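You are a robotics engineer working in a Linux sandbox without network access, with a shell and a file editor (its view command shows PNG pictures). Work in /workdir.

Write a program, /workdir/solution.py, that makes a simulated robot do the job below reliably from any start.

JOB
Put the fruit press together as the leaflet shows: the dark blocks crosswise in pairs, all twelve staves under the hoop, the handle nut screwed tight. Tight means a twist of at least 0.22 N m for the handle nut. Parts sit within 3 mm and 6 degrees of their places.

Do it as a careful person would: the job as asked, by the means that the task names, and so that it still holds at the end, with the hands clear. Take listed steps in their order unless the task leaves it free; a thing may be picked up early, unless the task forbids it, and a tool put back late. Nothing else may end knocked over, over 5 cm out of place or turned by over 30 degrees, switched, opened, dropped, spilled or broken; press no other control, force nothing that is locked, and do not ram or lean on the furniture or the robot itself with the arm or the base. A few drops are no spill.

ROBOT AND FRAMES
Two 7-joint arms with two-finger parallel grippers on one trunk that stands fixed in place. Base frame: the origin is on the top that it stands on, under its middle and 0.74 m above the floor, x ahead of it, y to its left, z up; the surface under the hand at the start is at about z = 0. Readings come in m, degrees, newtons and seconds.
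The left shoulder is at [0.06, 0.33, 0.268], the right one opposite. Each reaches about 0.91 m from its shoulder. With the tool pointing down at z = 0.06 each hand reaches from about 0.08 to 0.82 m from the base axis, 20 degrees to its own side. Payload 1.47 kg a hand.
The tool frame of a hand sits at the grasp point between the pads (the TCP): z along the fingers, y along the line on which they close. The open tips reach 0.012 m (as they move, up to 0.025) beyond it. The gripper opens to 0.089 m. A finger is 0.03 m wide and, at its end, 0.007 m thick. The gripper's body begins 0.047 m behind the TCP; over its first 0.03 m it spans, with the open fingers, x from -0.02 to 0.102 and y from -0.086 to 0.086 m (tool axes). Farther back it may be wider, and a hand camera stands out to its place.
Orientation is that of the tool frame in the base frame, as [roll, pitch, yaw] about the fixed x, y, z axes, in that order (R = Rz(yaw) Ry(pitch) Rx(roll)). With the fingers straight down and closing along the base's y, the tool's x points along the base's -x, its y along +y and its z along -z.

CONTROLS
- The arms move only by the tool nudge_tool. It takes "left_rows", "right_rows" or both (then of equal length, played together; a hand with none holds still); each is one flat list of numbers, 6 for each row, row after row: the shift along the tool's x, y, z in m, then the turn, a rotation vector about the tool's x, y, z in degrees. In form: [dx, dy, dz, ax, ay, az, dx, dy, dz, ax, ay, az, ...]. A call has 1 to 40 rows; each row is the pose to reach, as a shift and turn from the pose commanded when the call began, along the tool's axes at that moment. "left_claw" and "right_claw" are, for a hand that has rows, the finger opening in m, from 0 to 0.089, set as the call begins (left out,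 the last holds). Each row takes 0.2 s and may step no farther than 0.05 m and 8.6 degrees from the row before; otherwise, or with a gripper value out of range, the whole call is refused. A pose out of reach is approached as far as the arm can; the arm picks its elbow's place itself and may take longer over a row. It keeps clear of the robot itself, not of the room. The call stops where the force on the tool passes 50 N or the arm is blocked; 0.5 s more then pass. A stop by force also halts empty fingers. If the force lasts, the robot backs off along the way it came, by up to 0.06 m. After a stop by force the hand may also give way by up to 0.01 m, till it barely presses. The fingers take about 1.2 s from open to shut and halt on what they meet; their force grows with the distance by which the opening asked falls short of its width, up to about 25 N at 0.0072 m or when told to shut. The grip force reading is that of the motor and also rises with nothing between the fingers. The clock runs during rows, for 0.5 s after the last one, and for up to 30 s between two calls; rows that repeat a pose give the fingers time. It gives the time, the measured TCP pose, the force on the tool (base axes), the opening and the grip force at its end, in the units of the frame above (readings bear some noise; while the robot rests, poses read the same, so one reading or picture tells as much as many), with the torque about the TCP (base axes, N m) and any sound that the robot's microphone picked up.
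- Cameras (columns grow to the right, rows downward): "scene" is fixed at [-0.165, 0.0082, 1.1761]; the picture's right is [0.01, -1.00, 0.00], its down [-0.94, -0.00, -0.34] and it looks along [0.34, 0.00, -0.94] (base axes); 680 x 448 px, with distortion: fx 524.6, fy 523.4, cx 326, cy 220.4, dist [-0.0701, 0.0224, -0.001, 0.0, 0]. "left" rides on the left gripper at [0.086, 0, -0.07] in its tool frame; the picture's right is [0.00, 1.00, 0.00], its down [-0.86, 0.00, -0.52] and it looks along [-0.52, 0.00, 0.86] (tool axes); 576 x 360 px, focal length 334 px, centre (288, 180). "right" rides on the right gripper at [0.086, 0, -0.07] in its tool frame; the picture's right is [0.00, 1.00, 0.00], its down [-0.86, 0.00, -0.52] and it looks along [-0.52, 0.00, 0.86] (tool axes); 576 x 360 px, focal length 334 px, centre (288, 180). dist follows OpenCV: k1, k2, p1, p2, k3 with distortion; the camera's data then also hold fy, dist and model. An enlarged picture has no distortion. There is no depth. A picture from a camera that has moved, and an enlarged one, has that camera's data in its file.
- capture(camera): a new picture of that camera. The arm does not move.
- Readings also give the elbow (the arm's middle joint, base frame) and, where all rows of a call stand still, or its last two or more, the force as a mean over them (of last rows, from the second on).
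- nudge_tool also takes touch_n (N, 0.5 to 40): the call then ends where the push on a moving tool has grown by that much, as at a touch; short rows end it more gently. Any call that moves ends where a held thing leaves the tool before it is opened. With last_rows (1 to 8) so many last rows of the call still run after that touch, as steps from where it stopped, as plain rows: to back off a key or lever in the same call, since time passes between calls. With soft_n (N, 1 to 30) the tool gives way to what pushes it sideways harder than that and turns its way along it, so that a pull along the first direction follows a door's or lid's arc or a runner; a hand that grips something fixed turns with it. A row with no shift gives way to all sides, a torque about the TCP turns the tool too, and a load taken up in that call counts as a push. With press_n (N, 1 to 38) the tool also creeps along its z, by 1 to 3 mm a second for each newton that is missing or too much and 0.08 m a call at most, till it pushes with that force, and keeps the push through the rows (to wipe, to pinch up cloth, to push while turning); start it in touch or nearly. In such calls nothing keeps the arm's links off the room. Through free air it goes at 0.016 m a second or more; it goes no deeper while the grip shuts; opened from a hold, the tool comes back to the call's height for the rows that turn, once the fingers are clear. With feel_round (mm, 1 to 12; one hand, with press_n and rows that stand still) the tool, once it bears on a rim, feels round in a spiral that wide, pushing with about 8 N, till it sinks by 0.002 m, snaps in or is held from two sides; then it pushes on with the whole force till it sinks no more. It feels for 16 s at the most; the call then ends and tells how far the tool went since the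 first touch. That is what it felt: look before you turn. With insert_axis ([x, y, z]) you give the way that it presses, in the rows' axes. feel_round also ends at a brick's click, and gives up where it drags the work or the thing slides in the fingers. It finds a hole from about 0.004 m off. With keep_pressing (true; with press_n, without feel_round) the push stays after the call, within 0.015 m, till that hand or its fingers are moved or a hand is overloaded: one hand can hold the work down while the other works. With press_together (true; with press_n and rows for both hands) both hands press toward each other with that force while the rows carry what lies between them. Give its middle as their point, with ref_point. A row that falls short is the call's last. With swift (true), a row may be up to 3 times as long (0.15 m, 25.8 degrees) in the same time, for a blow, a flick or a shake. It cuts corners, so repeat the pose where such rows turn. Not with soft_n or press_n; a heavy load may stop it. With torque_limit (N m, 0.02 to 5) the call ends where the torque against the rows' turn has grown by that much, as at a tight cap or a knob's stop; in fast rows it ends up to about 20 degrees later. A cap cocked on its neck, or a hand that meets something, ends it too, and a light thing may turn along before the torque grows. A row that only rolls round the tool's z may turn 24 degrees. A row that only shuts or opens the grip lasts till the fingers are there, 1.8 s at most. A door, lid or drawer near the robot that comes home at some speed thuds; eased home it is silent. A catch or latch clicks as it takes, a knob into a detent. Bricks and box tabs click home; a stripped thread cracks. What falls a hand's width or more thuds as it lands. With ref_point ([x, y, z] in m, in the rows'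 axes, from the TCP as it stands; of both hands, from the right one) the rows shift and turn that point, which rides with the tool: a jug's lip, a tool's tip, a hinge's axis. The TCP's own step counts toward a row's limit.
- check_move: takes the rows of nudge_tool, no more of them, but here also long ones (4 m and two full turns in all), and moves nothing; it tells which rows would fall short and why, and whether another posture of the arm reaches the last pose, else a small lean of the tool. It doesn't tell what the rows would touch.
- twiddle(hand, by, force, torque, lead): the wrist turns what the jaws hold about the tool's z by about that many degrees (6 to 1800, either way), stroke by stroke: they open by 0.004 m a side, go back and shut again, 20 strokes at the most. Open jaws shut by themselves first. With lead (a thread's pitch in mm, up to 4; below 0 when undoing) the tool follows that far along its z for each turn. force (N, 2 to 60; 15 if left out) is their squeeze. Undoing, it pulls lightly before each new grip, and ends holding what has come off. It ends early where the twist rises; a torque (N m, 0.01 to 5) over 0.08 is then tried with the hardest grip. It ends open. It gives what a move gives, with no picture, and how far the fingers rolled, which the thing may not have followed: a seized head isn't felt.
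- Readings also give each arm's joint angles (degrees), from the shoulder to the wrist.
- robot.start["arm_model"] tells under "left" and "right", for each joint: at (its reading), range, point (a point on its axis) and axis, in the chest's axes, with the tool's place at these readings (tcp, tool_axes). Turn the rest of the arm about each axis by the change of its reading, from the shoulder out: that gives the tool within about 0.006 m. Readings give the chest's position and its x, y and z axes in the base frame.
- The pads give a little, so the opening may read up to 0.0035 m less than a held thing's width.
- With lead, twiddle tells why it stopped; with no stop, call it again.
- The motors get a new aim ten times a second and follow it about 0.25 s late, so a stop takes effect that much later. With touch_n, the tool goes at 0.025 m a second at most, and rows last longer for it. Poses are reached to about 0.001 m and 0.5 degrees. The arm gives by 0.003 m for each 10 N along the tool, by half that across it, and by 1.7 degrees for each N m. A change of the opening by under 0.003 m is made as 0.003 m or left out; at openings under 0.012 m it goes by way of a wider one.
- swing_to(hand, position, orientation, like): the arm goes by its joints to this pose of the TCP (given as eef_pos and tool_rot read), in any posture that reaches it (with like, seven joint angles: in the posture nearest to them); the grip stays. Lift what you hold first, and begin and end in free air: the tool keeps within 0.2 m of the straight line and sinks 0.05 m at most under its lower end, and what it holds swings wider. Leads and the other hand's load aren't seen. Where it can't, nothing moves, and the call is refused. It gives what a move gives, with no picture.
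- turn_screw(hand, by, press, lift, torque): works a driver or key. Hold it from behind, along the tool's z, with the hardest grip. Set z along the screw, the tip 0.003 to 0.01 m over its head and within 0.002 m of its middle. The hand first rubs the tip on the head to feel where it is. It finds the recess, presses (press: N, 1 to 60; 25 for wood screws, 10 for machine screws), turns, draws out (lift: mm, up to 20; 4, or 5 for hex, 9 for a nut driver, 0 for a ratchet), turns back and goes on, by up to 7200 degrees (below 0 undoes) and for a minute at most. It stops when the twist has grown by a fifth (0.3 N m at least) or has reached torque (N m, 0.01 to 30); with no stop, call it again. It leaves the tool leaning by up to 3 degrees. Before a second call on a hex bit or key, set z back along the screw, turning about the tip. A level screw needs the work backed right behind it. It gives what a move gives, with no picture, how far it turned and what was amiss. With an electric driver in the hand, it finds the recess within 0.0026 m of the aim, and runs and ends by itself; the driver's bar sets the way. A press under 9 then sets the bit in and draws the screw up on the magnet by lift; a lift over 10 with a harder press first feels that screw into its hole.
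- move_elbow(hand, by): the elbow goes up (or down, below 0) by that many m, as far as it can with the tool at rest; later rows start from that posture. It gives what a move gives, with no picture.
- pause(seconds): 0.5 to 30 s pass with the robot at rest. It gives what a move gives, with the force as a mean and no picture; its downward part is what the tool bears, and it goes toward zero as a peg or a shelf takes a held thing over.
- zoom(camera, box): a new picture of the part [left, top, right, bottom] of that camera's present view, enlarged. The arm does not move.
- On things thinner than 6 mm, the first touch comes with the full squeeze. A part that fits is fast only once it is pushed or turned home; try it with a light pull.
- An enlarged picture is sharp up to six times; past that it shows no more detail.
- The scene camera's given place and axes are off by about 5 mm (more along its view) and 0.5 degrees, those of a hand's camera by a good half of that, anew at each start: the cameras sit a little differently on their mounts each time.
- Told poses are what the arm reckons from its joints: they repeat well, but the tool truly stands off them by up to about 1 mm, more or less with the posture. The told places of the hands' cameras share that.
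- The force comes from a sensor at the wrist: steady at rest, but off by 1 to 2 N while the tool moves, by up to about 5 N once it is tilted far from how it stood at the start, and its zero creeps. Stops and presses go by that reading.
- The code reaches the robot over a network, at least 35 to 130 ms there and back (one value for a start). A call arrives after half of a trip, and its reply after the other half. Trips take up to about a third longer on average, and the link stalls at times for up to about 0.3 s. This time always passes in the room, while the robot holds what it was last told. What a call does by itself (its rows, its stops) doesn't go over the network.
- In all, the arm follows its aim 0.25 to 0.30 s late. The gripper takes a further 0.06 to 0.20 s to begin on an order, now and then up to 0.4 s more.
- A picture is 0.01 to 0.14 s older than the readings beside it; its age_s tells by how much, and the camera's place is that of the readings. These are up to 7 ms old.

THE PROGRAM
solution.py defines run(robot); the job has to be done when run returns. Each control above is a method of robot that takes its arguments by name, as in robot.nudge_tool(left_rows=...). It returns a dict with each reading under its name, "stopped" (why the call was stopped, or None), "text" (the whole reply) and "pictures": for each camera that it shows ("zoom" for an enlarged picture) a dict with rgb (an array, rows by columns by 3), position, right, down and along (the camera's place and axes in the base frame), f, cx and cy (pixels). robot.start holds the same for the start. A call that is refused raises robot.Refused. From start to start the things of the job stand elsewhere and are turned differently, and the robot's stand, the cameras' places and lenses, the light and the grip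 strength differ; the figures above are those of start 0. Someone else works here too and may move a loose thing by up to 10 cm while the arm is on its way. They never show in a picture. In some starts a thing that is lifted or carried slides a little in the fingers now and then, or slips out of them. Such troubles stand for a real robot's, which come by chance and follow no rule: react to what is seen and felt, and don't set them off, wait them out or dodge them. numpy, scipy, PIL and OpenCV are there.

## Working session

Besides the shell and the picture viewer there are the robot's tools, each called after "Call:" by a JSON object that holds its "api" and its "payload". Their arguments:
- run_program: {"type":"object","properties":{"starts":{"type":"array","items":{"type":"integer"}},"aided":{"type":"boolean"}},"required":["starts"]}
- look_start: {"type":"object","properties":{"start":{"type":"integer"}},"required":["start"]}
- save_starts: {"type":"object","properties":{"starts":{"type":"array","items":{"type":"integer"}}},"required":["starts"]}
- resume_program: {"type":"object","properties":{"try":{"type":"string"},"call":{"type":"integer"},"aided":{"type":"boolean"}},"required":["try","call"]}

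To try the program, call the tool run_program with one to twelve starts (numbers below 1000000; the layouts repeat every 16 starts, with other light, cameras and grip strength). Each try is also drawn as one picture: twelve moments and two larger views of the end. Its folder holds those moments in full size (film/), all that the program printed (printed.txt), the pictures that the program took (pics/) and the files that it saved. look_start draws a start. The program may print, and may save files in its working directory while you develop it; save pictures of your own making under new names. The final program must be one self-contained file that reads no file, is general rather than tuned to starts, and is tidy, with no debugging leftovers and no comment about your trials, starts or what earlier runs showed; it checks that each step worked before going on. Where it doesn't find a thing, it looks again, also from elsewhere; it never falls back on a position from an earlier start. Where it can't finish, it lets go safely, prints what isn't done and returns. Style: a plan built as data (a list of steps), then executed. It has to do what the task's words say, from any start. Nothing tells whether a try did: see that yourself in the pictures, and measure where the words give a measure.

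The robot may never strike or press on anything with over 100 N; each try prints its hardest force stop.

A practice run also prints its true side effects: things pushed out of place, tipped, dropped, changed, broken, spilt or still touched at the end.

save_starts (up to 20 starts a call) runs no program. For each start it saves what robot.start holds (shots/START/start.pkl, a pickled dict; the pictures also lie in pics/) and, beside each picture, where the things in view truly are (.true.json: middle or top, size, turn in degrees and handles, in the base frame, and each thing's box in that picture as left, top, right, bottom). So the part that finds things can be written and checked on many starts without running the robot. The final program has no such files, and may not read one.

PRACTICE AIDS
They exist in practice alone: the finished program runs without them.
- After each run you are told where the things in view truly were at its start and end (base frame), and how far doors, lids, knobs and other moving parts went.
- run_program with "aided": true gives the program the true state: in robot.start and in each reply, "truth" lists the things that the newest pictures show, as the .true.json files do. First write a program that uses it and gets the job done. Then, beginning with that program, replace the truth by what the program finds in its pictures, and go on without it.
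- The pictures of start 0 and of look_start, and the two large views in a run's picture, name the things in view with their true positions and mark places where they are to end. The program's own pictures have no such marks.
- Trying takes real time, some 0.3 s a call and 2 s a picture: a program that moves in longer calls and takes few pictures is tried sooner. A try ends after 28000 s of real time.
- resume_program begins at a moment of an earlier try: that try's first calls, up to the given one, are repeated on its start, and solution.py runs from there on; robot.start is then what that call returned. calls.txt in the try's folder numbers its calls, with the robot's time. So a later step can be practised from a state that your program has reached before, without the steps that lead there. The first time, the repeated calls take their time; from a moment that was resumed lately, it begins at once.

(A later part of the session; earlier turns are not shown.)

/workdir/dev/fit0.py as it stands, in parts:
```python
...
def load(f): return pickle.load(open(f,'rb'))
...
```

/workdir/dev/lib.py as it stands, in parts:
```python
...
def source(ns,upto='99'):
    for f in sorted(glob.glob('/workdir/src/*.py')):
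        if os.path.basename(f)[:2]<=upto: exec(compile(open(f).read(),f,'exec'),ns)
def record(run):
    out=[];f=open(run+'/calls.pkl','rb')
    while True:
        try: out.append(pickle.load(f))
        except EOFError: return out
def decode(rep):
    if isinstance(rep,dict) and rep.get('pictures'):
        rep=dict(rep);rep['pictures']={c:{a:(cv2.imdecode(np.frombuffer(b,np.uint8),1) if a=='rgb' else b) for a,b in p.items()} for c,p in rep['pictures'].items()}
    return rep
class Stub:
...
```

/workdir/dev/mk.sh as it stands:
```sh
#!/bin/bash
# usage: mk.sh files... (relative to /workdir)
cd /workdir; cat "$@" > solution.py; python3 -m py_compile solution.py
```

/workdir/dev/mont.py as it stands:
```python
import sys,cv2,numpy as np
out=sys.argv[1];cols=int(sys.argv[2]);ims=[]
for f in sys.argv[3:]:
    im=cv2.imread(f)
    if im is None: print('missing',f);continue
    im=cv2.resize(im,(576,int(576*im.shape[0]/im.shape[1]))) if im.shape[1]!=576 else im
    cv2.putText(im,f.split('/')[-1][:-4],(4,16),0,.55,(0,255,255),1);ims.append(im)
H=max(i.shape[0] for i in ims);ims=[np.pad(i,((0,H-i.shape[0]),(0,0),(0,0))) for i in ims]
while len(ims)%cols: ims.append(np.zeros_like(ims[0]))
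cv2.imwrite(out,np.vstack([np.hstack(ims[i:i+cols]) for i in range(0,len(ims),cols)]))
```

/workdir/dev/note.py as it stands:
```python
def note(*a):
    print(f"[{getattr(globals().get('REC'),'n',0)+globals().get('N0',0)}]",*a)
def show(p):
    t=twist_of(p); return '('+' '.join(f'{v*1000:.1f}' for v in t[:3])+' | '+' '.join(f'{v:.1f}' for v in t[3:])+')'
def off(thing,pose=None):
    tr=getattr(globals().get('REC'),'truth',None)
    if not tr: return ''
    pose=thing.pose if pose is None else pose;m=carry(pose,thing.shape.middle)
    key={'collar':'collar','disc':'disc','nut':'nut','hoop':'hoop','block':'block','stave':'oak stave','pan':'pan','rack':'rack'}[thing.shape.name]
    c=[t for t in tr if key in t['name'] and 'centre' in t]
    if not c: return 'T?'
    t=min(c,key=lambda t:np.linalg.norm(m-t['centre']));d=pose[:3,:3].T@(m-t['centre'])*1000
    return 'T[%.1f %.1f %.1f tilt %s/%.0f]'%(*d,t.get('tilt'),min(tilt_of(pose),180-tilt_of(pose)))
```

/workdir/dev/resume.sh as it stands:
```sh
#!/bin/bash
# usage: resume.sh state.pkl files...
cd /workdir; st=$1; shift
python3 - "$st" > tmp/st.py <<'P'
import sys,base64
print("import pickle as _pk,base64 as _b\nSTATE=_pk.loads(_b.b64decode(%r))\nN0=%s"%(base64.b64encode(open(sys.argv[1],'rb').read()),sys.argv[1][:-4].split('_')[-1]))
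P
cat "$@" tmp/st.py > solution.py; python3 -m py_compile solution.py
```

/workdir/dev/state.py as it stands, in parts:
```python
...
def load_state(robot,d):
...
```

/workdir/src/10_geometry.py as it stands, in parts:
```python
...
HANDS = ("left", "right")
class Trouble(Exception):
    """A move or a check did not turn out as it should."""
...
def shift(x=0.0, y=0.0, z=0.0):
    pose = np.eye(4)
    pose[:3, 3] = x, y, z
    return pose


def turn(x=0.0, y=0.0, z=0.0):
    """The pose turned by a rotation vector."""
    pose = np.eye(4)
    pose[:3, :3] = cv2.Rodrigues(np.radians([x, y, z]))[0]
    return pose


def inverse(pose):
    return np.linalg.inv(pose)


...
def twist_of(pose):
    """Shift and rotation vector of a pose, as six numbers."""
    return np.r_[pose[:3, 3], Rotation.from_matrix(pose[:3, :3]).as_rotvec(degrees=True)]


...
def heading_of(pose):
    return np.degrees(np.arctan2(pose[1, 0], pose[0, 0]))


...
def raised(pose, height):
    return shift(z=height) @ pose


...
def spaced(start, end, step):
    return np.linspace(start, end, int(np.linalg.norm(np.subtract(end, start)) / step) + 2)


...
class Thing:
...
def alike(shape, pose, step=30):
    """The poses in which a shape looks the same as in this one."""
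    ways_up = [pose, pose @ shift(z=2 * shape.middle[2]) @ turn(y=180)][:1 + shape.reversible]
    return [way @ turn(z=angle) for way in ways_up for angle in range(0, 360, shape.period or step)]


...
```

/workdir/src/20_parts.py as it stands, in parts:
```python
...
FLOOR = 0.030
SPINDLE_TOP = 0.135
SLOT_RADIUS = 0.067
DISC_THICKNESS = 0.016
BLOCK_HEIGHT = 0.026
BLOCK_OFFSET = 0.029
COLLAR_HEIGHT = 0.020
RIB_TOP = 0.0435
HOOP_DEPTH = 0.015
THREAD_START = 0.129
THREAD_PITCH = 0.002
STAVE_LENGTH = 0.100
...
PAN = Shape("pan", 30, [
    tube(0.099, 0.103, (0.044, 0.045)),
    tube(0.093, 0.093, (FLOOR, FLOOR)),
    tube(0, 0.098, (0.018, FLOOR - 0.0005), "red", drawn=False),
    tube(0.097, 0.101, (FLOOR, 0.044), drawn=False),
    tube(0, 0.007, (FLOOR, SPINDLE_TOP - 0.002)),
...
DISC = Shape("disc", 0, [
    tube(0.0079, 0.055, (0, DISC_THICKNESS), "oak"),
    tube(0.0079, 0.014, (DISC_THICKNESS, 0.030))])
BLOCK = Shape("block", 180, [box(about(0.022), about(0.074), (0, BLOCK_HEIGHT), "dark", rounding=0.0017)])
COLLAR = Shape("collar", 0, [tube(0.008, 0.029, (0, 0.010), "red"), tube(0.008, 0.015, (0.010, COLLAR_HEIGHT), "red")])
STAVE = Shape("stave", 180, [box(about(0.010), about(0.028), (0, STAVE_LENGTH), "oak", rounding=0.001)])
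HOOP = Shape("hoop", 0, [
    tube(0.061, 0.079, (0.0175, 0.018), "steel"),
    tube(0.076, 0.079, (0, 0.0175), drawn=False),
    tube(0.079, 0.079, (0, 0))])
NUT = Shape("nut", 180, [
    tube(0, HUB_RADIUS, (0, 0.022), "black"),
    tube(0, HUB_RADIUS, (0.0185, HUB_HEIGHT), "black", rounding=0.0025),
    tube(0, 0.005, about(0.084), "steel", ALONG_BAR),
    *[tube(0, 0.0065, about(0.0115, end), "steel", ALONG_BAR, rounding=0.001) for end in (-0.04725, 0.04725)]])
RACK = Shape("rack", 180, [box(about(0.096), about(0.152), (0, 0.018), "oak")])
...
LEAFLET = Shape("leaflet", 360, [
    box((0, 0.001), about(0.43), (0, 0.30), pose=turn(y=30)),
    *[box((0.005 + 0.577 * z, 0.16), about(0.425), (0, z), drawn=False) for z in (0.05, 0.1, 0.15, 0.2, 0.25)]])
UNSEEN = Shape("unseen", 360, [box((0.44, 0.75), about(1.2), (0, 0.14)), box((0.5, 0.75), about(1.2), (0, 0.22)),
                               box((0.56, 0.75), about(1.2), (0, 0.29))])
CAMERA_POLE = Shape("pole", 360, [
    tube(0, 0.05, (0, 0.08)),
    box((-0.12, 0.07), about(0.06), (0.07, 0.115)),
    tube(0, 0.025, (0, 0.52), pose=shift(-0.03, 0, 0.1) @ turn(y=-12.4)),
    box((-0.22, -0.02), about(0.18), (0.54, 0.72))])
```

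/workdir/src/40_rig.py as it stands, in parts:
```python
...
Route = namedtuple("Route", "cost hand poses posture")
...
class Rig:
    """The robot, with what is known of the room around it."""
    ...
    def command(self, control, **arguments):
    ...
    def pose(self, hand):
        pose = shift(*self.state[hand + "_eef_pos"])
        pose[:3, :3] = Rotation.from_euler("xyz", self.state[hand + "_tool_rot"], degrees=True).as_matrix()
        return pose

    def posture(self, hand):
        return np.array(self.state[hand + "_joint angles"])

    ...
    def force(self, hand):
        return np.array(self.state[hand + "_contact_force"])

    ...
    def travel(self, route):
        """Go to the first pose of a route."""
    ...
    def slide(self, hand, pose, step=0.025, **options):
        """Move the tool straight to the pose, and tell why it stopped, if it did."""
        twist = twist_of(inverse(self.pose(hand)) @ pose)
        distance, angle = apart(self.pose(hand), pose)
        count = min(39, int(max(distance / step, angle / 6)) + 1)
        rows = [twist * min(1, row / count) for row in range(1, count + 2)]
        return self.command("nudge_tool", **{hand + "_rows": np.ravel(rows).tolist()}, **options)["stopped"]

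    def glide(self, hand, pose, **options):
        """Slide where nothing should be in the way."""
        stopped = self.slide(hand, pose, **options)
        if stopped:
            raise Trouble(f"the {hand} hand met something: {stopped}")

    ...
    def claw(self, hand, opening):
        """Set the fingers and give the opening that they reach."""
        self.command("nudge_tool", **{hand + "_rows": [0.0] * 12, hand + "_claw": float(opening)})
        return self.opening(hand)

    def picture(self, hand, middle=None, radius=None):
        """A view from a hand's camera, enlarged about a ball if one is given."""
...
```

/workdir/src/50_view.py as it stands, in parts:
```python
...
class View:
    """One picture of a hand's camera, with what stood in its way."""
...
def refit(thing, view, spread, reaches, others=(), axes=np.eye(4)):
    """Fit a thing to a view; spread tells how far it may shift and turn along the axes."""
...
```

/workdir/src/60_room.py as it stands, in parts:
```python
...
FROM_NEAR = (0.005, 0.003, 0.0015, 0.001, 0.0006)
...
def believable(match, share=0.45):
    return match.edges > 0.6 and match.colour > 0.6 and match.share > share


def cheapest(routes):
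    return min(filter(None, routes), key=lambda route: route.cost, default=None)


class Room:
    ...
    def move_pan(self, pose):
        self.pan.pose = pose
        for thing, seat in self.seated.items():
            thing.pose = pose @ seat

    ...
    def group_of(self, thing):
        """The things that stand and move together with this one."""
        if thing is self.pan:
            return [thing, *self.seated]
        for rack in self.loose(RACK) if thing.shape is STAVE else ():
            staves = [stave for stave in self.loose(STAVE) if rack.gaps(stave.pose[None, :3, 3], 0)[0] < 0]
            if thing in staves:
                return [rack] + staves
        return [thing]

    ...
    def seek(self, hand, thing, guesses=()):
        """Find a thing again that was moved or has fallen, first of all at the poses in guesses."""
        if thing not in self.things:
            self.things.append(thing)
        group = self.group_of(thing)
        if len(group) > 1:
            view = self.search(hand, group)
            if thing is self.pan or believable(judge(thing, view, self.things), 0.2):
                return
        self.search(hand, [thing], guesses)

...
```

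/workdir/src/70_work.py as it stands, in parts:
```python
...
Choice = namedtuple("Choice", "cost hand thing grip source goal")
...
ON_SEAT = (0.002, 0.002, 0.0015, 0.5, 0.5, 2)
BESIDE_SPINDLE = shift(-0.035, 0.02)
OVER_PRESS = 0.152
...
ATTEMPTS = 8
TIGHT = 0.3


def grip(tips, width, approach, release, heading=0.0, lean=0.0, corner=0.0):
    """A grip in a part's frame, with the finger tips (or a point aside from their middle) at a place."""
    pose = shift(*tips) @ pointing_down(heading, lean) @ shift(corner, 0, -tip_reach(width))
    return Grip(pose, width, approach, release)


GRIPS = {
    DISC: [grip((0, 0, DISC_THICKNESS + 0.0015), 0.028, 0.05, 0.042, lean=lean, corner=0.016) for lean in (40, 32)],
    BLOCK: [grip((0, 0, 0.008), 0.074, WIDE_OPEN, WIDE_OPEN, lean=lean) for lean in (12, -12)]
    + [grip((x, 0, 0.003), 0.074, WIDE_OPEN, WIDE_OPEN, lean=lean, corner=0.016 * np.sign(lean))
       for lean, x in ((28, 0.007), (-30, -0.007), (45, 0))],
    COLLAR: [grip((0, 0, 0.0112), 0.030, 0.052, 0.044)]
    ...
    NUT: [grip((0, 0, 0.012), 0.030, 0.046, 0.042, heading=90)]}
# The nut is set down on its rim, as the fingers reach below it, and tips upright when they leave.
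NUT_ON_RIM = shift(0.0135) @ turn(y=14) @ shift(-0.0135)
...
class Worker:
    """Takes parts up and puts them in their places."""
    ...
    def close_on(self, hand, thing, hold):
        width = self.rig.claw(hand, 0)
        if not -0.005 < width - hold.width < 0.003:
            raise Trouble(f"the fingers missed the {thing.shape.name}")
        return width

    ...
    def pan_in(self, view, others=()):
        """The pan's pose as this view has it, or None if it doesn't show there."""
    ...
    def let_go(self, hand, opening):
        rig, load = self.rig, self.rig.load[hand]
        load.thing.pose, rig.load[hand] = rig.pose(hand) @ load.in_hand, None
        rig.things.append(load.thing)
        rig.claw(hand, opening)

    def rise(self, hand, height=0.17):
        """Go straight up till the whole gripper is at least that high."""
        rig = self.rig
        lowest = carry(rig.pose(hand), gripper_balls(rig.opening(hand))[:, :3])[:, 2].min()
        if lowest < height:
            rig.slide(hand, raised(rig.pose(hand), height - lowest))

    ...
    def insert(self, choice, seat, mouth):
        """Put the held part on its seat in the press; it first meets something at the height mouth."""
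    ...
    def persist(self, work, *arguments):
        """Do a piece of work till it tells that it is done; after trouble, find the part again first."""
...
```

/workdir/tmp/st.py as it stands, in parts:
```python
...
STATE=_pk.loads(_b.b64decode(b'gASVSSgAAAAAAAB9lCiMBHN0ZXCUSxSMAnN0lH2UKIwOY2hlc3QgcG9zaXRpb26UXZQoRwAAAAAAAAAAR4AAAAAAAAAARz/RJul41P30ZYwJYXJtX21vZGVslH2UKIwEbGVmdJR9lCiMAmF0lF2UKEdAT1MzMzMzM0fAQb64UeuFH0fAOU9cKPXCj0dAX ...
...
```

View /workdir/runs/018_start39/film.png

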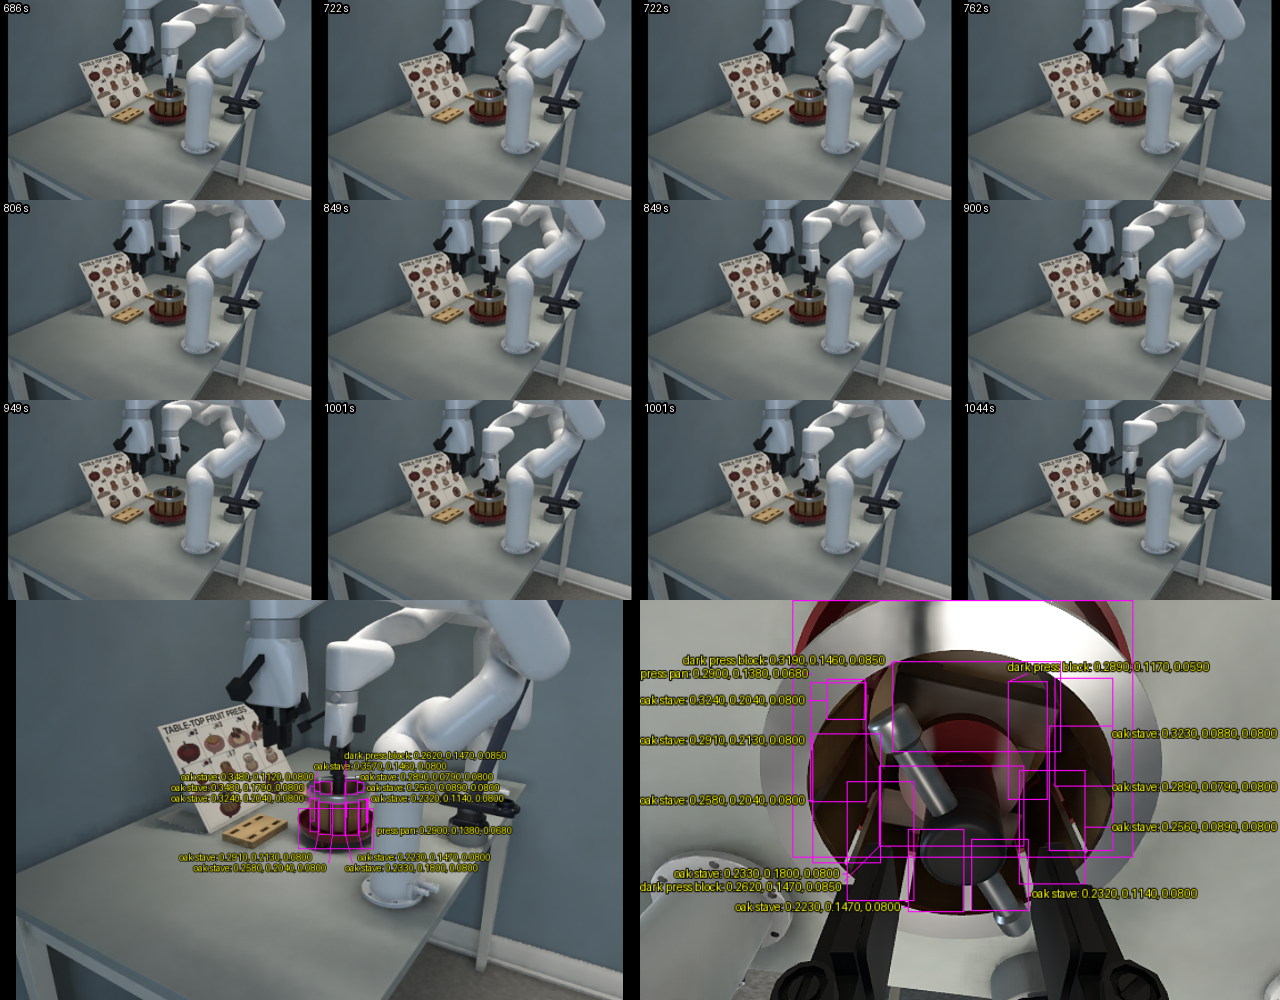

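```bash
cd /workdir; cat > dev/p_x.py <<'E'
def run(robot):
    w=load_state(robot,STATE);rig,room=w.rig,w.room
    h='right';nut=[t for t in rig.things if t.shape is NUT][0];hold=grip((0,0,0.018),.030,.046,.044,heading=90)
    nut.pose=rig.pose(h)@inverse(hold.pose);t0=rig.pose(h);n0=nut.pose
    for k in range(30):
        r=rig.command('nudge_tool',**{h+'_rows':np.ravel([[0,0,0,0,0,a] for a in (1,2,3,4,4,4,4)]).tolist()})
        v=rig.picture(h)
        m=max((refit(Thing(NUT,nut.pose@turn(z=a)),v,ON_SEAT,FROM_NEAR,[t for t in rig.things if t is not nut]) for a in(0,-2,-4)),key=merit);nut.pose=shift(*n0[:3,3])@turn(z=heading_of(m.pose))
        note('tool %.1f nut %.1f'%(twist_of(inverse(t0)@rig.pose(h))[5],-twist_of(inverse(n0)@nut.pose)[5]),round(m.edges,2),r[h+'_contact_force'],r[h+'_torque'][2],r[h+'_opening'],[(t['yaw']) for t in REC.truth if 'pan' in t['name'] or 'block' in t['name']],[x for x in r['text'].split('\n') if 'sound' in x or 'hear' in x])
        if abs(r[h+'_torque'][2])>.8: break
    rig.claw(h,hold.release);rig.glide(h,raised(rig.pose(h),.035));rig.picture(h)
E
dev/resume.sh runs/018_start39/state_21_562.pkl src/[1-7]* dev/note.py dev/state.py dev/p_x.py dev/rec.py; ls runs/018_start39
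```

```text
calls.pkl
calls.txt
film
film.png
pics
printed.txt
solution.py
state_21_562.pkl
```

Call:
{"api": "resume_program", "payload": {"try": "018_start39", "call": 677, "aided": true}}

```text
start 39: the program ran to its end; ended at 1089 s after 49 calls; force stops 0; side effects: none; picture: runs/019_start39/film.png
truly, at the start (base frame, m): press pan middle [0.29, 0.138, 0.068], turned 179.0 degrees; oak stave middle [0.442, 0.302, 0.056], turned 0.0 degrees; oak stave middle [0.442, 0.252, 0.056], turned 0.0 degrees; oak stave middle [0.442, 0.202, 0.056], turned 0.0 degrees; oak stave middle [0.498, 0.302, 0.056], turned 0.0 degrees; oak stave middle [0.498, 0.252, 0.056], turned 0.0 degrees; oak stave middle [0.498, 0.202, 0.056], turned 0.0 degrees; oak stave middle [0.467, -0.031, 0.056], turned -9.0 degrees; oak stave middle [0.459, -0.081, 0.056], turned -9.0 degrees; oak stave middle [0.452, -0.13, 0.056], turned -9.0 degrees; oak stave middle [0.522, -0.04, 0.056], turned -9.0 degrees; oak stave middle [0.515, -0.089, 0.056], turned -9.0 degrees; oak stave middle [0.507, -0.139, 0.056], turned -9.0 degrees; dark press block middle [0.17, 0.339, 0.013], turned -76.0 degrees; dark press block middle [0.373, 0.386, 0.013], turned 27.0 degrees; dark press block middle [0.196, 0.477, 0.013], turned 113.0 degrees
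truly, at the end (base frame, m): press pan middle [0.29, 0.138, 0.068], turned 179.0 degrees; oak stave middle [0.324, 0.204, 0.08], turned 59.0 degrees; oak stave middle [0.348, 0.179, 0.08], turned 29.0 degrees; oak stave middle [0.348, 0.112, 0.08], turned -30.0 degrees; oak stave middle [0.289, 0.079, 0.08], turned -90.0 degrees; oak stave middle [0.357, 0.146, 0.08], turned -1.0 degrees; oak stave middle [0.256, 0.089, 0.08], turned 59.0 degrees; oak stave middle [0.232, 0.114, 0.08], turned 29.0 degrees; oak stave middle [0.223, 0.147, 0.08], turned 179.0 degrees; oak stave middle [0.291, 0.213, 0.08], turned 89.0 degrees; oak stave middle [0.233, 0.18, 0.08], turned -30.0 degrees; oak stave middle [0.258, 0.204, 0.08], turned 119.0 degrees; dark press block middle [0.262, 0.147, 0.085], turned -90.0 degrees; dark press block middle [0.289, 0.117, 0.059], turned 179.0 degrees; dark press block middle [0.319, 0.147, 0.085], turned 90.0 degrees; dark press block middle [0.291, 0.176, 0.059], turned -1.0 degrees
[564] tool 3.9 nut 4.1 0.81 [-3.5, 0.1, -0.5] -0.03 0.0312 [179.0, -91.0, 89.0, -1.0] []
[566] tool 8.1 nut 8.3 0.77 [-3.6, 0.3, -0.7] -0.02 0.0312 [179.0, -91.0, 89.0, -1.0] []
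[568] tool 12.2 nut 12.2 0.78 [-4.1, 0.6, -0.6] 0.06 0.0312 [179.0, -91.0, 89.0, -1.0] []
[570] tool 15.7 nut 15.8 0.8 [-3.8, 0.6, -0.4] 0.05 0.0312 [179.0, -91.0, 89.0, -1.0] []
[572] tool 19.7 nut 19.5 0.81 [-3.5, 0.5, -0.2] 0.09 0.0312 [179.0, -91.0, 89.0, -1.0] []
[574] tool 23.7 nut 21.6 0.83 [-3.7, 1.5, -0.8] 0.14 0.0312 [179.0, -91.0, 89.0, -1.0] []
[576] tool 27.8 nut 22.0 0.83 [-4.6, 1.3, -0.5] 0.02 0.0307 [179.0, -91.0, 89.0, -1.0] []
[578] tool 31.7 nut 22.0 0.86 [-4.0, 2.6, -1.0] -0.03 0.0307 [179.0, -91.0, 90.0, -1.0] []
[580] tool 35.9 nut 22.0 0.85 [-4.2, 2.6, -1.1] -0.06 0.0304 [179.0, -91.0, 179.0, 90.0] []
[582] tool 39.9 nut 22.3 0.66 [-3.9, 2.3, -1.1] -0.01 0.03 [179.0, -91.0, 179.0, 89.0] []
[584] tool 43.6 nut 23.8 0.73 [-4.1, 3.7, -0.8] 0.09 0.0295 [179.0, -91.0, 179.0, 90.0] []
[586] tool 47.6 nut 26.9 0.72 [-2.0, 5.6, -1.2] 0.12 0.0295 [179.0, -91.0, 179.0, 90.0] []
[588] tool 51.7 nut 28.8 0.71 [-2.3, 6.5, -1.0] 0.16 0.0295 [179.0, -91.0, 179.0, 90.0] []
[590] tool 55.6 nut 31.3 0.82 [-3.3, 4.8, -0.6] 0.22 0.0295 [179.0, -91.0, 179.0, 90.0] []
[592] tool 59.5 nut 33.7 0.8 [-2.4, 6.0, -1.0] 0.26 0.0295 [179.0, -91.0, 179.0, 90.0] []
[594] tool 63.3 nut 36.1 0.77 [-3.8, 4.1, -0.8] 0.26 0.03 [179.0, -91.0, 179.0, 90.0] []
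[596] tool 67.1 nut 37.9 0.83 [-2.0, 5.1, -0.9] 0.31 0.0304 [179.0, -90.0, 179.0, 90.0] []
[598] tool 71.0 nut 40.3 0.83 [-1.8, 5.0, -1.0] 0.39 0.0304 [179.0, -90.0, 179.0, 90.0] []
[600] tool 75.2 nut 42.7 0.81 [-0.8, 6.5, -0.9] 0.44 0.0307 [179.0, -90.0, 179.0, 90.0] []
[602] tool 78.8 nut 46.1 0.77 [-0.7, 6.2, -0.9] 0.53 0.0307 [179.0, -90.0, 179.0, 90.0] []
[604] tool 82.9 nut 50.4 0.82 [-0.5, 6.4, -1.0] 0.7 0.0312 [179.0, -90.0, 179.0, 90.0] []
[606] tool 86.3 nut 53.0 0.79 [-0.2, 6.0, -1.0] 0.79 0.0312 [179.0, -90.0, 179.0, 90.0] []
[608] tool 90.5 nut 56.4 0.74 [-0.1, 5.8, -0.8] 0.83 0.0319 [179.0, -90.0, 179.0, 90.0] []
calls 49 real 231 cpu 5
```

```bash
cd /workdir; ls runs/019_start39/pics/*.png | tail -4; python3 dev/mont.py tmp/a.png 2 $(ls runs/019_start39/pics/*.png | head -1) $(ls runs/019_start39/pics/*.png | tail -12 | head -1) $(ls runs/019_start39/pics/*.png | tail -2); cat > dev/t.py <<'E'
import sys;sys.path.insert(0,'/workdir/dev')
from lib import *
source(globals());exec(open('dev/note.py').read())
run='runs/019_start39';d=pickle.load(open('runs/018_start39/state_21_562.pkl','rb'))
rec=record(run);st=pickle.load(open('shots/7/start.pkl','rb'))
rig=Rig(Stub(dict(st,**d['st'])));rig.camera_error=d['err'];rig.table_colour=d['tc'];vs=[]
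for n,(name,k,rep) in enumerate(rec[1:],1):
    if 'left_eef_pos' in rep: rig.state=rep
    if name in('capture','zoom'): vs.append(View(rig,k['camera'],decode(rep)['pictures']['zoom' if name=='zoom' else k['camera']]))
pan=[p for n,p,s in d['things'] if n=='pan'][0]
for v in vs[-3:]:
    m=max((refit(Thing(NUT,pan@shift(z=.118)@turn(z=a)),v,ON_SEAT,FROM_NEAR) for a in range(0,180,5)),key=merit);print(show(inverse(pan)@m.pose),m[1:])
E
python3 dev/t.py
```

```text
runs/019_start39/pics/777_right.png
runs/019_start39/pics/779_right.png
runs/019_start39/pics/781_right.png
runs/019_start39/pics/784_right.png
(0.3 0.9 117.6 | -0.0 0.1 18.4) (np.float64(0.7794871794871795), np.float32(0.8319171), np.float64(0.7647058823529411))
(0.3 0.8 117.3 | -0.2 0.1 15.5) (np.float64(0.77), np.float32(0.858276), np.float64(0.7874015748031497))
(0.3 0.5 116.8 | -0.2 0.4 15.0) (np.float64(0.8402061855670103), np.float32(0.8032654), np.float64(0.9282296650717703))
```

View /workdir/tmp/a.png

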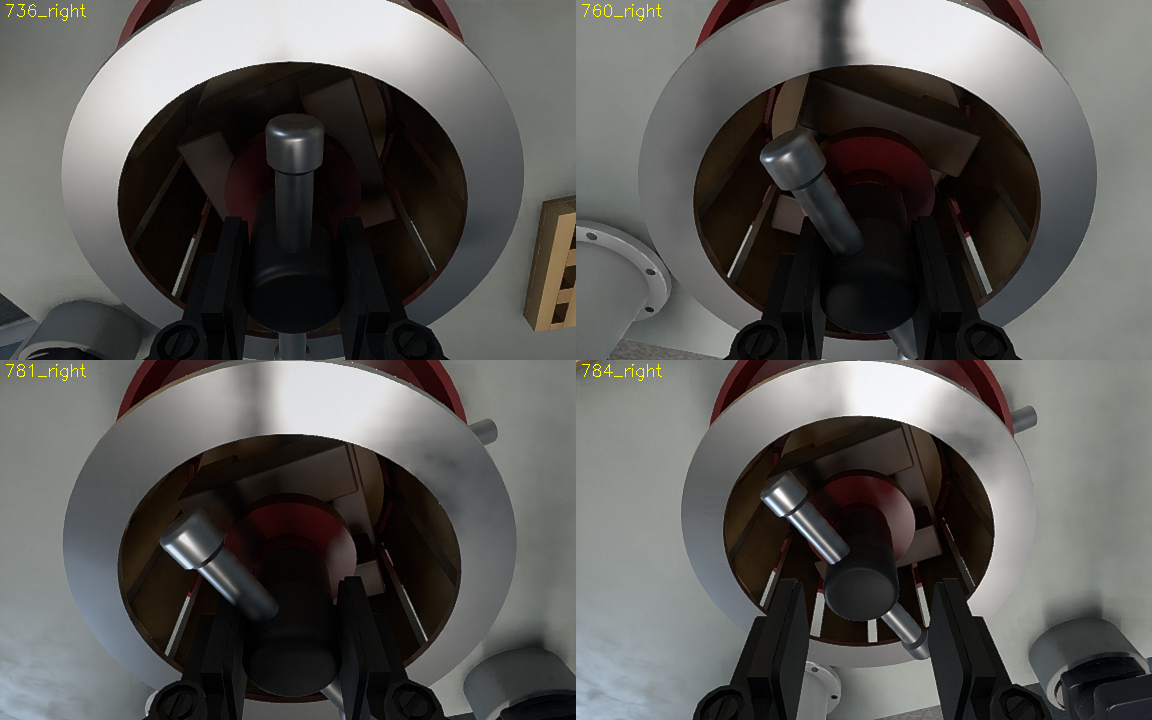

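```bash
cd /workdir; cat >> src/70_work.py <<'E'
    def look_at_nut(self, hand, nut):
        """Find how high the nut stands on the spindle and where its handle points, and give that height."""
        rig, room = self.rig, self.room
        view = rig.picture(hand)
        self.pan_in(view)
        others = [thing for thing in rig.things if thing is not nut]
        match = max((refit(Thing(NUT, nut.pose @ turn(z=angle)), view, ON_SPINDLE, FROM_NEAR, others)
                     for angle in range(0, 180, 10)), key=merit)
        note("nut", show(inverse(nut.pose) @ match.pose), np.round(match[1:], 2), round(match.pose[2, 3], 4))
        if not believable(match):
            raise Trouble("the nut does not show on the spindle")
        room.seated[nut] = shift(z=match.pose[2, 3]) @ turn(z=heading_of(match.pose) - heading_of(room.pan.pose))
        room.move_pan(room.pan.pose)
        return match.pose[2, 3]

    def turn_nut(self, hand, nut, angle):
        """Grip the nut anew and turn it clockwise by an angle, or till it resists. Give the twist that it then bears."""
        def roll(angles, **options):
            rows = [(0.0, 0.0, 0.0, 0.0, 0.0, part) for part in angles]
            return rig.command("nudge_tool", **{hand + "_rows": np.ravel(rows).tolist()}, **options)

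        rig, hold = self.rig, TURNING_GRIP
        starts = [pose @ hold.pose for pose in alike(NUT, nut.pose)]
        route = cheapest(rig.route(hand, [raised(start, 0.055)] + [start @ turn(z=part) for part in spaced(0, angle, 45)])
                         for start in starts)
        rig.travel(route)
        rig.glide(hand, route.poses[1], step=0.005, touch_n=8)
        unloaded = rig.state[hand + "_torque"][2]
        self.close_on(hand, nut, hold)
        twist = 0.0
        if roll([*spaced(0, angle, 6), angle], press_n=4, torque_limit=TIGHT)["stopped"] and angle > 0:
            for _ in range(15):
                twist = roll([1, 2, 2, 2, 2])[hand + "_torque"][2] - unloaded
                note("twist", round(twist, 2))
                if twist > TIGHT:
                    break
        note("stroke", rig.force(hand), rig.posture(hand)[6])
        self.room.seated[nut] = shift(z=-THREAD_PITCH * angle / 360 * (twist == 0)) @ self.room.seated[nut]
        self.room.move_pan(self.room.pan.pose)
        rig.claw(hand, hold.release)
        rig.glide(hand, raised(rig.pose(hand), 0.055))
        return twist

    def try_to_tighten(self, height):
        """A nut that binds above that height is eased back before it is turned on."""
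        hand, nut, twist = self.choice.hand, self.choice.thing, 0.0
        for _ in range(20):
            if self.look_at_nut(hand, nut) < height + 0.004 and twist > TIGHT:
                print(f"The handle nut is down and bore a twist of {twist:.2f} N m.")
                return True
            twist = self.turn_nut(hand, nut, -STROKE if twist > TIGHT else STROKE)
        raise Trouble("the nut does not come tight")

    def tighten(self, height):
        """Screw the nut, which was just put on, down to a height."""
        self.persist(self.try_to_tighten, height)

    def take_stock(self):
        self.room.take_stock()

    def stand_clear(self):
        for route in self.room.parking.values():
            self.rig.travel(route)

    def give_up(self):
        """Leave nothing in the fingers and the hands clear, as far as that can be done."""
        def lay_down():
            for hand, load in self.rig.load.items():
                if load:
                    self.rig.slide(hand, raised(self.rig.pose(hand), -self.rig.pose(hand)[2, 3]), touch_n=5)
                    self.let_go(hand, self.choice.grip.release)
                    self.rise(hand)

        for remedy in (self.free_hand, lay_down, self.stand_clear)[0 if self.choice else 2:]:
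            try:
                remedy()
            except Trouble as trouble:
                print(f"While letting go: {trouble}.")


E
cat > src/80_plan.py <<'E'
# ---------------------------------------------------------------- the job

Step = namedtuple("Step", "text action arguments")


def build_plan():
    """The steps in the leaflet's order. Seats are poses in the pan's frame, whose x points along the spout."""
    def fit(text, shape, seats, mouth):
        return [Step(text if len(seats) == 1 else f"{text} ({count} of {len(seats)})", Worker.fit, (shape, seats, mouth))
                for count in range(1, len(seats) + 1)]

    def pair(heading, height):
        return [turn(z=heading) @ shift(side * BLOCK_OFFSET, 0, height) for side in (-1, 1)]

    lower_pair = FLOOR + DISC_THICKNESS
    upper_pair = lower_pair + BLOCK_HEIGHT
    collar = upper_pair + BLOCK_HEIGHT
    slots = [turn(z=angle) @ shift(SLOT_RADIUS, 0, FLOOR) for angle in range(0, 360, 30)]
    stave_tops = FLOOR + STAVE_LENGTH
    return [
        Step("find the pan and the parts", Worker.take_stock, ()),
        *fit("put the oak disc on the spindle", DISC, [shift(z=FLOOR)], SPINDLE_TOP),
        *fit("lay a dark block on the disc", BLOCK, pair(0, lower_pair), lower_pair + 0.01),
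        *fit("lay a dark block crosswise on the first pair", BLOCK, pair(90, upper_pair), upper_pair + 0.01),
        *fit("put the red collar on the spindle", COLLAR, [shift(z=collar)], SPINDLE_TOP),
        *fit("stand a stave in its slot", STAVE, slots, RIB_TOP + 0.0015),
        *fit("put the hoop over the staves", HOOP, [shift(z=stave_tops - HOOP_DEPTH)], stave_tops + 0.002),
        *fit("set the handle nut on the spindle", NUT, [shift(z=THREAD_START)], SPINDLE_TOP),
        Step("screw the handle nut tight", Worker.tighten, (collar + COLLAR_HEIGHT,)),
        Step("take the hands clear", Worker.stand_clear, ())]


def run(robot):
    worker, plan = Worker(robot), build_plan()
    for index, step in enumerate(plan):
        note("STEP", index, step.text, checkpoint(worker, index))
        try:
            step.action(worker, *step.arguments)
        except Trouble as trouble:
            print(f"Could not {step.text}: {trouble}.")
            worker.give_up()
            print("Not done: " + "; ".join(left.text for left in plan[index:]) + ".")
            return
    print("The press is put together.")
E
python3 - <<'E'
p='/workdir/src/70_work.py';s=open(p).read()
s=s.replace("TIGHT = 0.3\n","STROKE = 160\nTIGHT = 0.4\n")
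s=s.replace("BESIDE_SPINDLE =","ON_SPINDLE = (0.0007, 0.0007, 0.002, 0.2, 0.2, 5)\nBESIDE_SPINDLE =")
s=s.replace("# The nut is set down on its rim","TURNING_GRIP = grip((0, 0, 0.018), 0.030, 0.046, 0.044, heading=90)\n# The nut is set down on its rim")
open(p,'w').write(s)
p='/workdir/src/60_room.py';s=open(p).read()
s=s.replace('''        if thing is self.pan:
            return [thing, *self.seated]''','''        if thing is self.pan or thing in self.seated:
            return [self.pan, *self.seated]''')
s=s.replace("if thing is self.pan or believable(judge","if group[0] is self.pan or believable(judge")
open(p,'w').write(s)
E
cat > dev/state.py <<'E'
import pickle as _pk
_SH={s.name:s for s in (PAN,DISC,BLOCK,COLLAR,STAVE,HOOP,NUT,RACK,LEAFLET,UNSEEN,CAMERA_POLE)}
def save_state(w,step):
    rig,room=w.rig,w.room
    st={k:v for k,v in rig.robot.start.items() if k in('arm_model','chest position')} if not hasattr(rig,'_st') else rig._st
    d=dict(step=step,st=st,things=[(t.shape.name,t.pose,room.seated.get(t)) for t in rig.things],err=rig.camera_error,tc=rig.table_colour,side=rig.side_wall,far=rig.far_wall,at=room.at_work,park={h:tuple(r) for h,r in room.parking.items()})
    _pk.dump(d,open(f'state_{step:02d}_{REC.n+globals().get("N0",0)}.pkl','wb'))
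def checkpoint(w,step):
    if step: save_state(w,step)
    return round(w.rig.state['clock'])
def load_state(robot,d):
    robot.start=dict(robot.start,**d['st']);robot.start['pictures']={h:dict(rgb=np.zeros((360,576,3)),f=334.,cx=288.,cy=180.) for h in HANDS}
    w=_Worker(robot);rig=w.rig;room=w.room;rig._st=d['st'];rig.things[:]=[]
    for n,p,s in d['things']:
        rig.things.append(Thing(_SH[n],p))
        if s is not None: room.seated[rig.things[-1]]=s
    room.pan=[t for t in rig.things if t.shape is PAN][0];rig.camera_error=d['err'];rig.table_colour=d['tc'];rig.side_wall=d['side'];rig.far_wall=d['far'];room.at_work=d['at']
    room.parking={h:Route(*r) for h,r in d['park'].items()}
    for t in room.seated:
        if t.shape is NUT: w.choice=Choice(0,room.at_work,t,GRIPS[NUT][0],t.pose,t.pose)
    return w
_Worker=Worker
E
cat > dev/p_r.py <<'E'
def run(robot):
    w=load_state(robot,STATE);plan=build_plan()
    for k in range(STATE['step'],globals().get('UPTO',len(plan))):
        note('STEP',k,plan[k].text,checkpoint(w,k));plan[k].action(w,*plan[k].arguments)
E
python3 - <<'E'
import pickle
d=pickle.load(open('/workdir/runs/018_start39/state_21_562.pkl','rb'));print(d['step'])
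E
dev/resume.sh runs/018_start39/state_21_562.pkl src/[1-8]* dev/note.py dev/state.py dev/p_r.py dev/rec.py; python3 - <<'E'
import sys;sys.path.insert(0,'/workdir/dev')
from lib import *
source(globals())
for i,s in enumerate(build_plan()): print(i,s.text)
E
```

```text
21
0 find the pan and the parts
1 put the oak disc on the spindle
2 lay a dark block on the disc (1 of 2)
3 lay a dark block on the disc (2 of 2)
4 lay a dark block crosswise on the first pair (1 of 2)
5 lay a dark block crosswise on the first pair (2 of 2)
6 put the red collar on the spindle
7 stand a stave in its slot (1 of 12)
8 stand a stave in its slot (2 of 12)
9 stand a stave in its slot (3 of 12)
10 stand a stave in its slot (4 of 12)
11 stand a stave in its slot (5 of 12)
12 stand a stave in its slot (6 of 12)
13 stand a stave in its slot (7 of 12)
14 stand a stave in its slot (8 of 12)
15 stand a stave in its slot (9 of 12)
16 stand a stave in its slot (10 of 12)
17 stand a stave in its slot (11 of 12)
18 stand a stave in its slot (12 of 12)
19 put the hoop over the staves
20 set the handle nut on the spindle
21 screw the handle nut tight
22 take the hands clear
```

Call:
{"api": "resume_program", "payload": {"try": "018_start39", "call": 562, "aided": true}}

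```text
start 39: the program ran to its end; ended at 1066 s after 107 calls; force stops 0; side effects: none; picture: runs/020_start39/film.png
truly, at the start (base frame, m): press pan middle [0.29, 0.138, 0.068], turned 179.0 degrees; oak stave middle [0.442, 0.302, 0.056], turned 0.0 degrees; oak stave middle [0.442, 0.252, 0.056], turned 0.0 degrees; oak stave middle [0.442, 0.202, 0.056], turned 0.0 degrees; oak stave middle [0.498, 0.302, 0.056], turned 0.0 degrees; oak stave middle [0.498, 0.252, 0.056], turned 0.0 degrees; oak stave middle [0.498, 0.202, 0.056], turned 0.0 degrees; oak stave middle [0.467, -0.031, 0.056], turned -9.0 degrees; oak stave middle [0.459, -0.081, 0.056], turned -9.0 degrees; oak stave middle [0.452, -0.13, 0.056], turned -9.0 degrees; oak stave middle [0.522, -0.04, 0.056], turned -9.0 degrees; oak stave middle [0.515, -0.089, 0.056], turned -9.0 degrees; oak stave middle [0.507, -0.139, 0.056], turned -9.0 degrees; dark press block middle [0.17, 0.339, 0.013], turned -76.0 degrees; dark press block middle [0.373, 0.386, 0.013], turned 27.0 degrees; dark press block middle [0.196, 0.477, 0.013], turned 113.0 degrees
truly, at the end (base frame, m): press pan middle [0.29, 0.138, 0.068], turned 179.0 degrees; oak stave middle [0.324, 0.204, 0.08], turned 59.0 degrees; oak stave middle [0.348, 0.179, 0.08], turned 29.0 degrees; oak stave middle [0.348, 0.112, 0.08], turned -30.0 degrees; oak stave middle [0.289, 0.079, 0.08], turned -90.0 degrees; oak stave middle [0.357, 0.146, 0.08], turned -1.0 degrees; oak stave middle [0.256, 0.089, 0.08], turned 60.0 degrees; oak stave middle [0.232, 0.114, 0.08], turned 29.0 degrees; oak stave middle [0.223, 0.147, 0.08], turned 180.0 degrees; oak stave middle [0.291, 0.213, 0.08], turned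 89.0 degrees; oak stave middle [0.233, 0.18, 0.08], turned -30.0 degrees; oak stave middle [0.258, 0.204, 0.08], turned 119.0 degrees; dark press block middle [0.262, 0.147, 0.085], turned -91.0 degrees; dark press block middle [0.291, 0.176, 0.059], turned -1.0 degrees; oak pressing disc middle [0.29, 0.147, 0.045], turned -8.0 degrees; pressure plate middle [0.29, 0.147, 0.108], turned -172.0 degrees
0.1) [0.72 0.49 0.1 ]
[563] nut (-0.0 -0.3 -1.3 | -0.1 -0.0 0.5) [0.88 0.99 1.  ] 0.1277
[569] stroke [-4.5 -1.6  4.3] 156.1
[572] pan (-0.5 -0.2 -0.7 | 0.0 -0.0 0.1) [0.63 0.85 0.11]
[572] nut (-0.1 0.3 -0.6 | 0.1 0.0 20.4) [0.83 0.9  1.  ] 0.1263
[576] stroke [-4.  -4.1  4.1] 140.7
[579] pan (-0.1 0.1 -0.7 | -0.0 -0.0 -0.3) [0.69 0.72 0.1 ]
[579] nut (0.0 0.1 0.0 | 0.0 0.0 20.8) [0.84 0.96 1.  ] 0.1254
[583] stroke [-1.5 -2.3  3.1] 121.8
[586] pan (0.2 -0.2 -0.6 | 0.0 -0.0 0.1) [0.61 0.62 0.1 ]
[586] nut (-0.3 0.6 1.1 | -0.0 0.0 20.0) [0.86 0.97 1.  ] 0.1256
[590] stroke [-1.5 -3.2  4.8] 101.5
[593] pan (0.2 -0.1 -0.6 | 0.0 0.0 0.2) [0.71 0.74 0.1 ]
[593] nut (-0.2 0.2 -0.3 | 0.0 -0.0 20.5) [0.85 0.94 1.  ] 0.1245
[597] stroke [-1.1 -3.2  4.9] 81.8
[600] pan (0.5 0.3 -0.8 | 0.0 -0.0 -0.1) [0.88 0.68 0.11]
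[600] nut (-0.1 -0.1 0.0 | 0.0 0.0 20.9) [0.81 0.97 1.  ] 0.1236
[604] stroke [-2.8 -0.9  4.6] 59.5
[607] pan (-0.1 -0.2 -0.7 | 0.0 -0.0 -0.0) [0.72 0.85 0.12]
[607] nut (-0.3 0.5 0.2 | -0.0 0.0 20.2) [0.77 0.93 1.  ] 0.1229
[611] stroke [-1.6  0.4  2.6] 40.0
[614] pan (0.0 0.2 -0.7 | 0.0 0.0 0.1) [0.72 0.64 0.11]
[614] nut (-0.2 0.4 0.3 | 0.0 0.0 20.6) [0.85 0.91 1.  ] 0.1223
[618] stroke [-0.7 -1.3  4.1] 18.9
[621] pan (0.2 -0.0 -0.5 | 0.0 0.0 -0.3) [0.74 0.7  0.1 ]
[621] nut (-0.2 0.3 0.4 | 0.0 0.0 21.3) [0.83 0.97 1.  ] 0.1218
[625] stroke [-2.2 -0.1  3.9] 0.4
[628] pan (-0.3 0.1 -0.4 | -0.0 0.0 -0.1) [0.73 0.31 0.1 ]
[628] nut (-0.2 0.7 -0.7 | 0.0 0.0 21.1) [0.86 0.98 1.  ] 0.1203
[632] stroke [-1.2 -0.2  4.4] 156.4
[635] pan (-0.6 -0.0 -0.7 | 0.0 -0.0 0.1) [0.65 1.   0.12]
[635] nut (0.3 -0.1 0.5 | -0.0 -0.0 19.9) [0.88 0.94 1.  ] 0.1199
[639] stroke [-2.  -1.2  3.4] 136.5
[642] pan (-0.3 0.1 -0.6 | 0.0 -0.0 -0.1) [0.66 0.72 0.1 ]
[642] nut (0.3 -0.7 -0.3 | 0.1 -0.1 20.3) [0.84 0.93 1.  ] 0.1187
[646] stroke [-1.7 -3.4  4.2] 116.4
[649] pan (-0.1 -0.1 -0.6 | 0.0 -0.0 0.4) [0.65 0.75 0.11]
[649] nut (0.3 -0.6 0.2 | 0.0 -0.0 20.0) [0.84 0.95 1.  ] 0.118
[653] stroke [-0.5 -2.7  4.8] 96.1
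[656] pan (0.4 -0.2 -0.6 | 0.0 -0.0 -0.1) [0.66 0.79 0.1 ]
[656] nut (0.0 -0.3 0.1 | 0.0 0.0 20.6) [0.81 0.89 1.  ] 0.1172
[661] twist 0.26
[662] twist 0.33
[663] twist 0.38
[664] twist 0.43
[664] stroke [-0.2  0.5 -0.4] 60.0
[667] pan (0.3 0.0 -0.7 | -0.0 -0.0 -0.1) [0.72 0.78 0.12]
[667] nut (0.3 -0.4 -0.7 | 0.0 -0.0 63.9) [0.83 0.74 0.97] 0.1165
The handle nut is down and bore a twist of 0.43 N m.
[667] STEP 22 take the hands clear 1061
calls 107 real 602 cpu 21
```

```bash
cd /workdir; ls runs | tail -3; sed -i "s/'collar':'collar'/'collar':'plate'/" dev/note.py; cat > dev/full.sh <<'E'
#!/bin/bash
cd /workdir; dev/mk.sh src/[1-8]* dev/note.py dev/state.py dev/rec.py
E
chmod +x dev/full.sh; dev/full.sh; wc -l solution.py; python3 -m pyflakes solution.py 2>&1 | head
```

```text
018_start39
019_start39
020_start39
1726 solution.py
python3.13: No module named pyflakes
```

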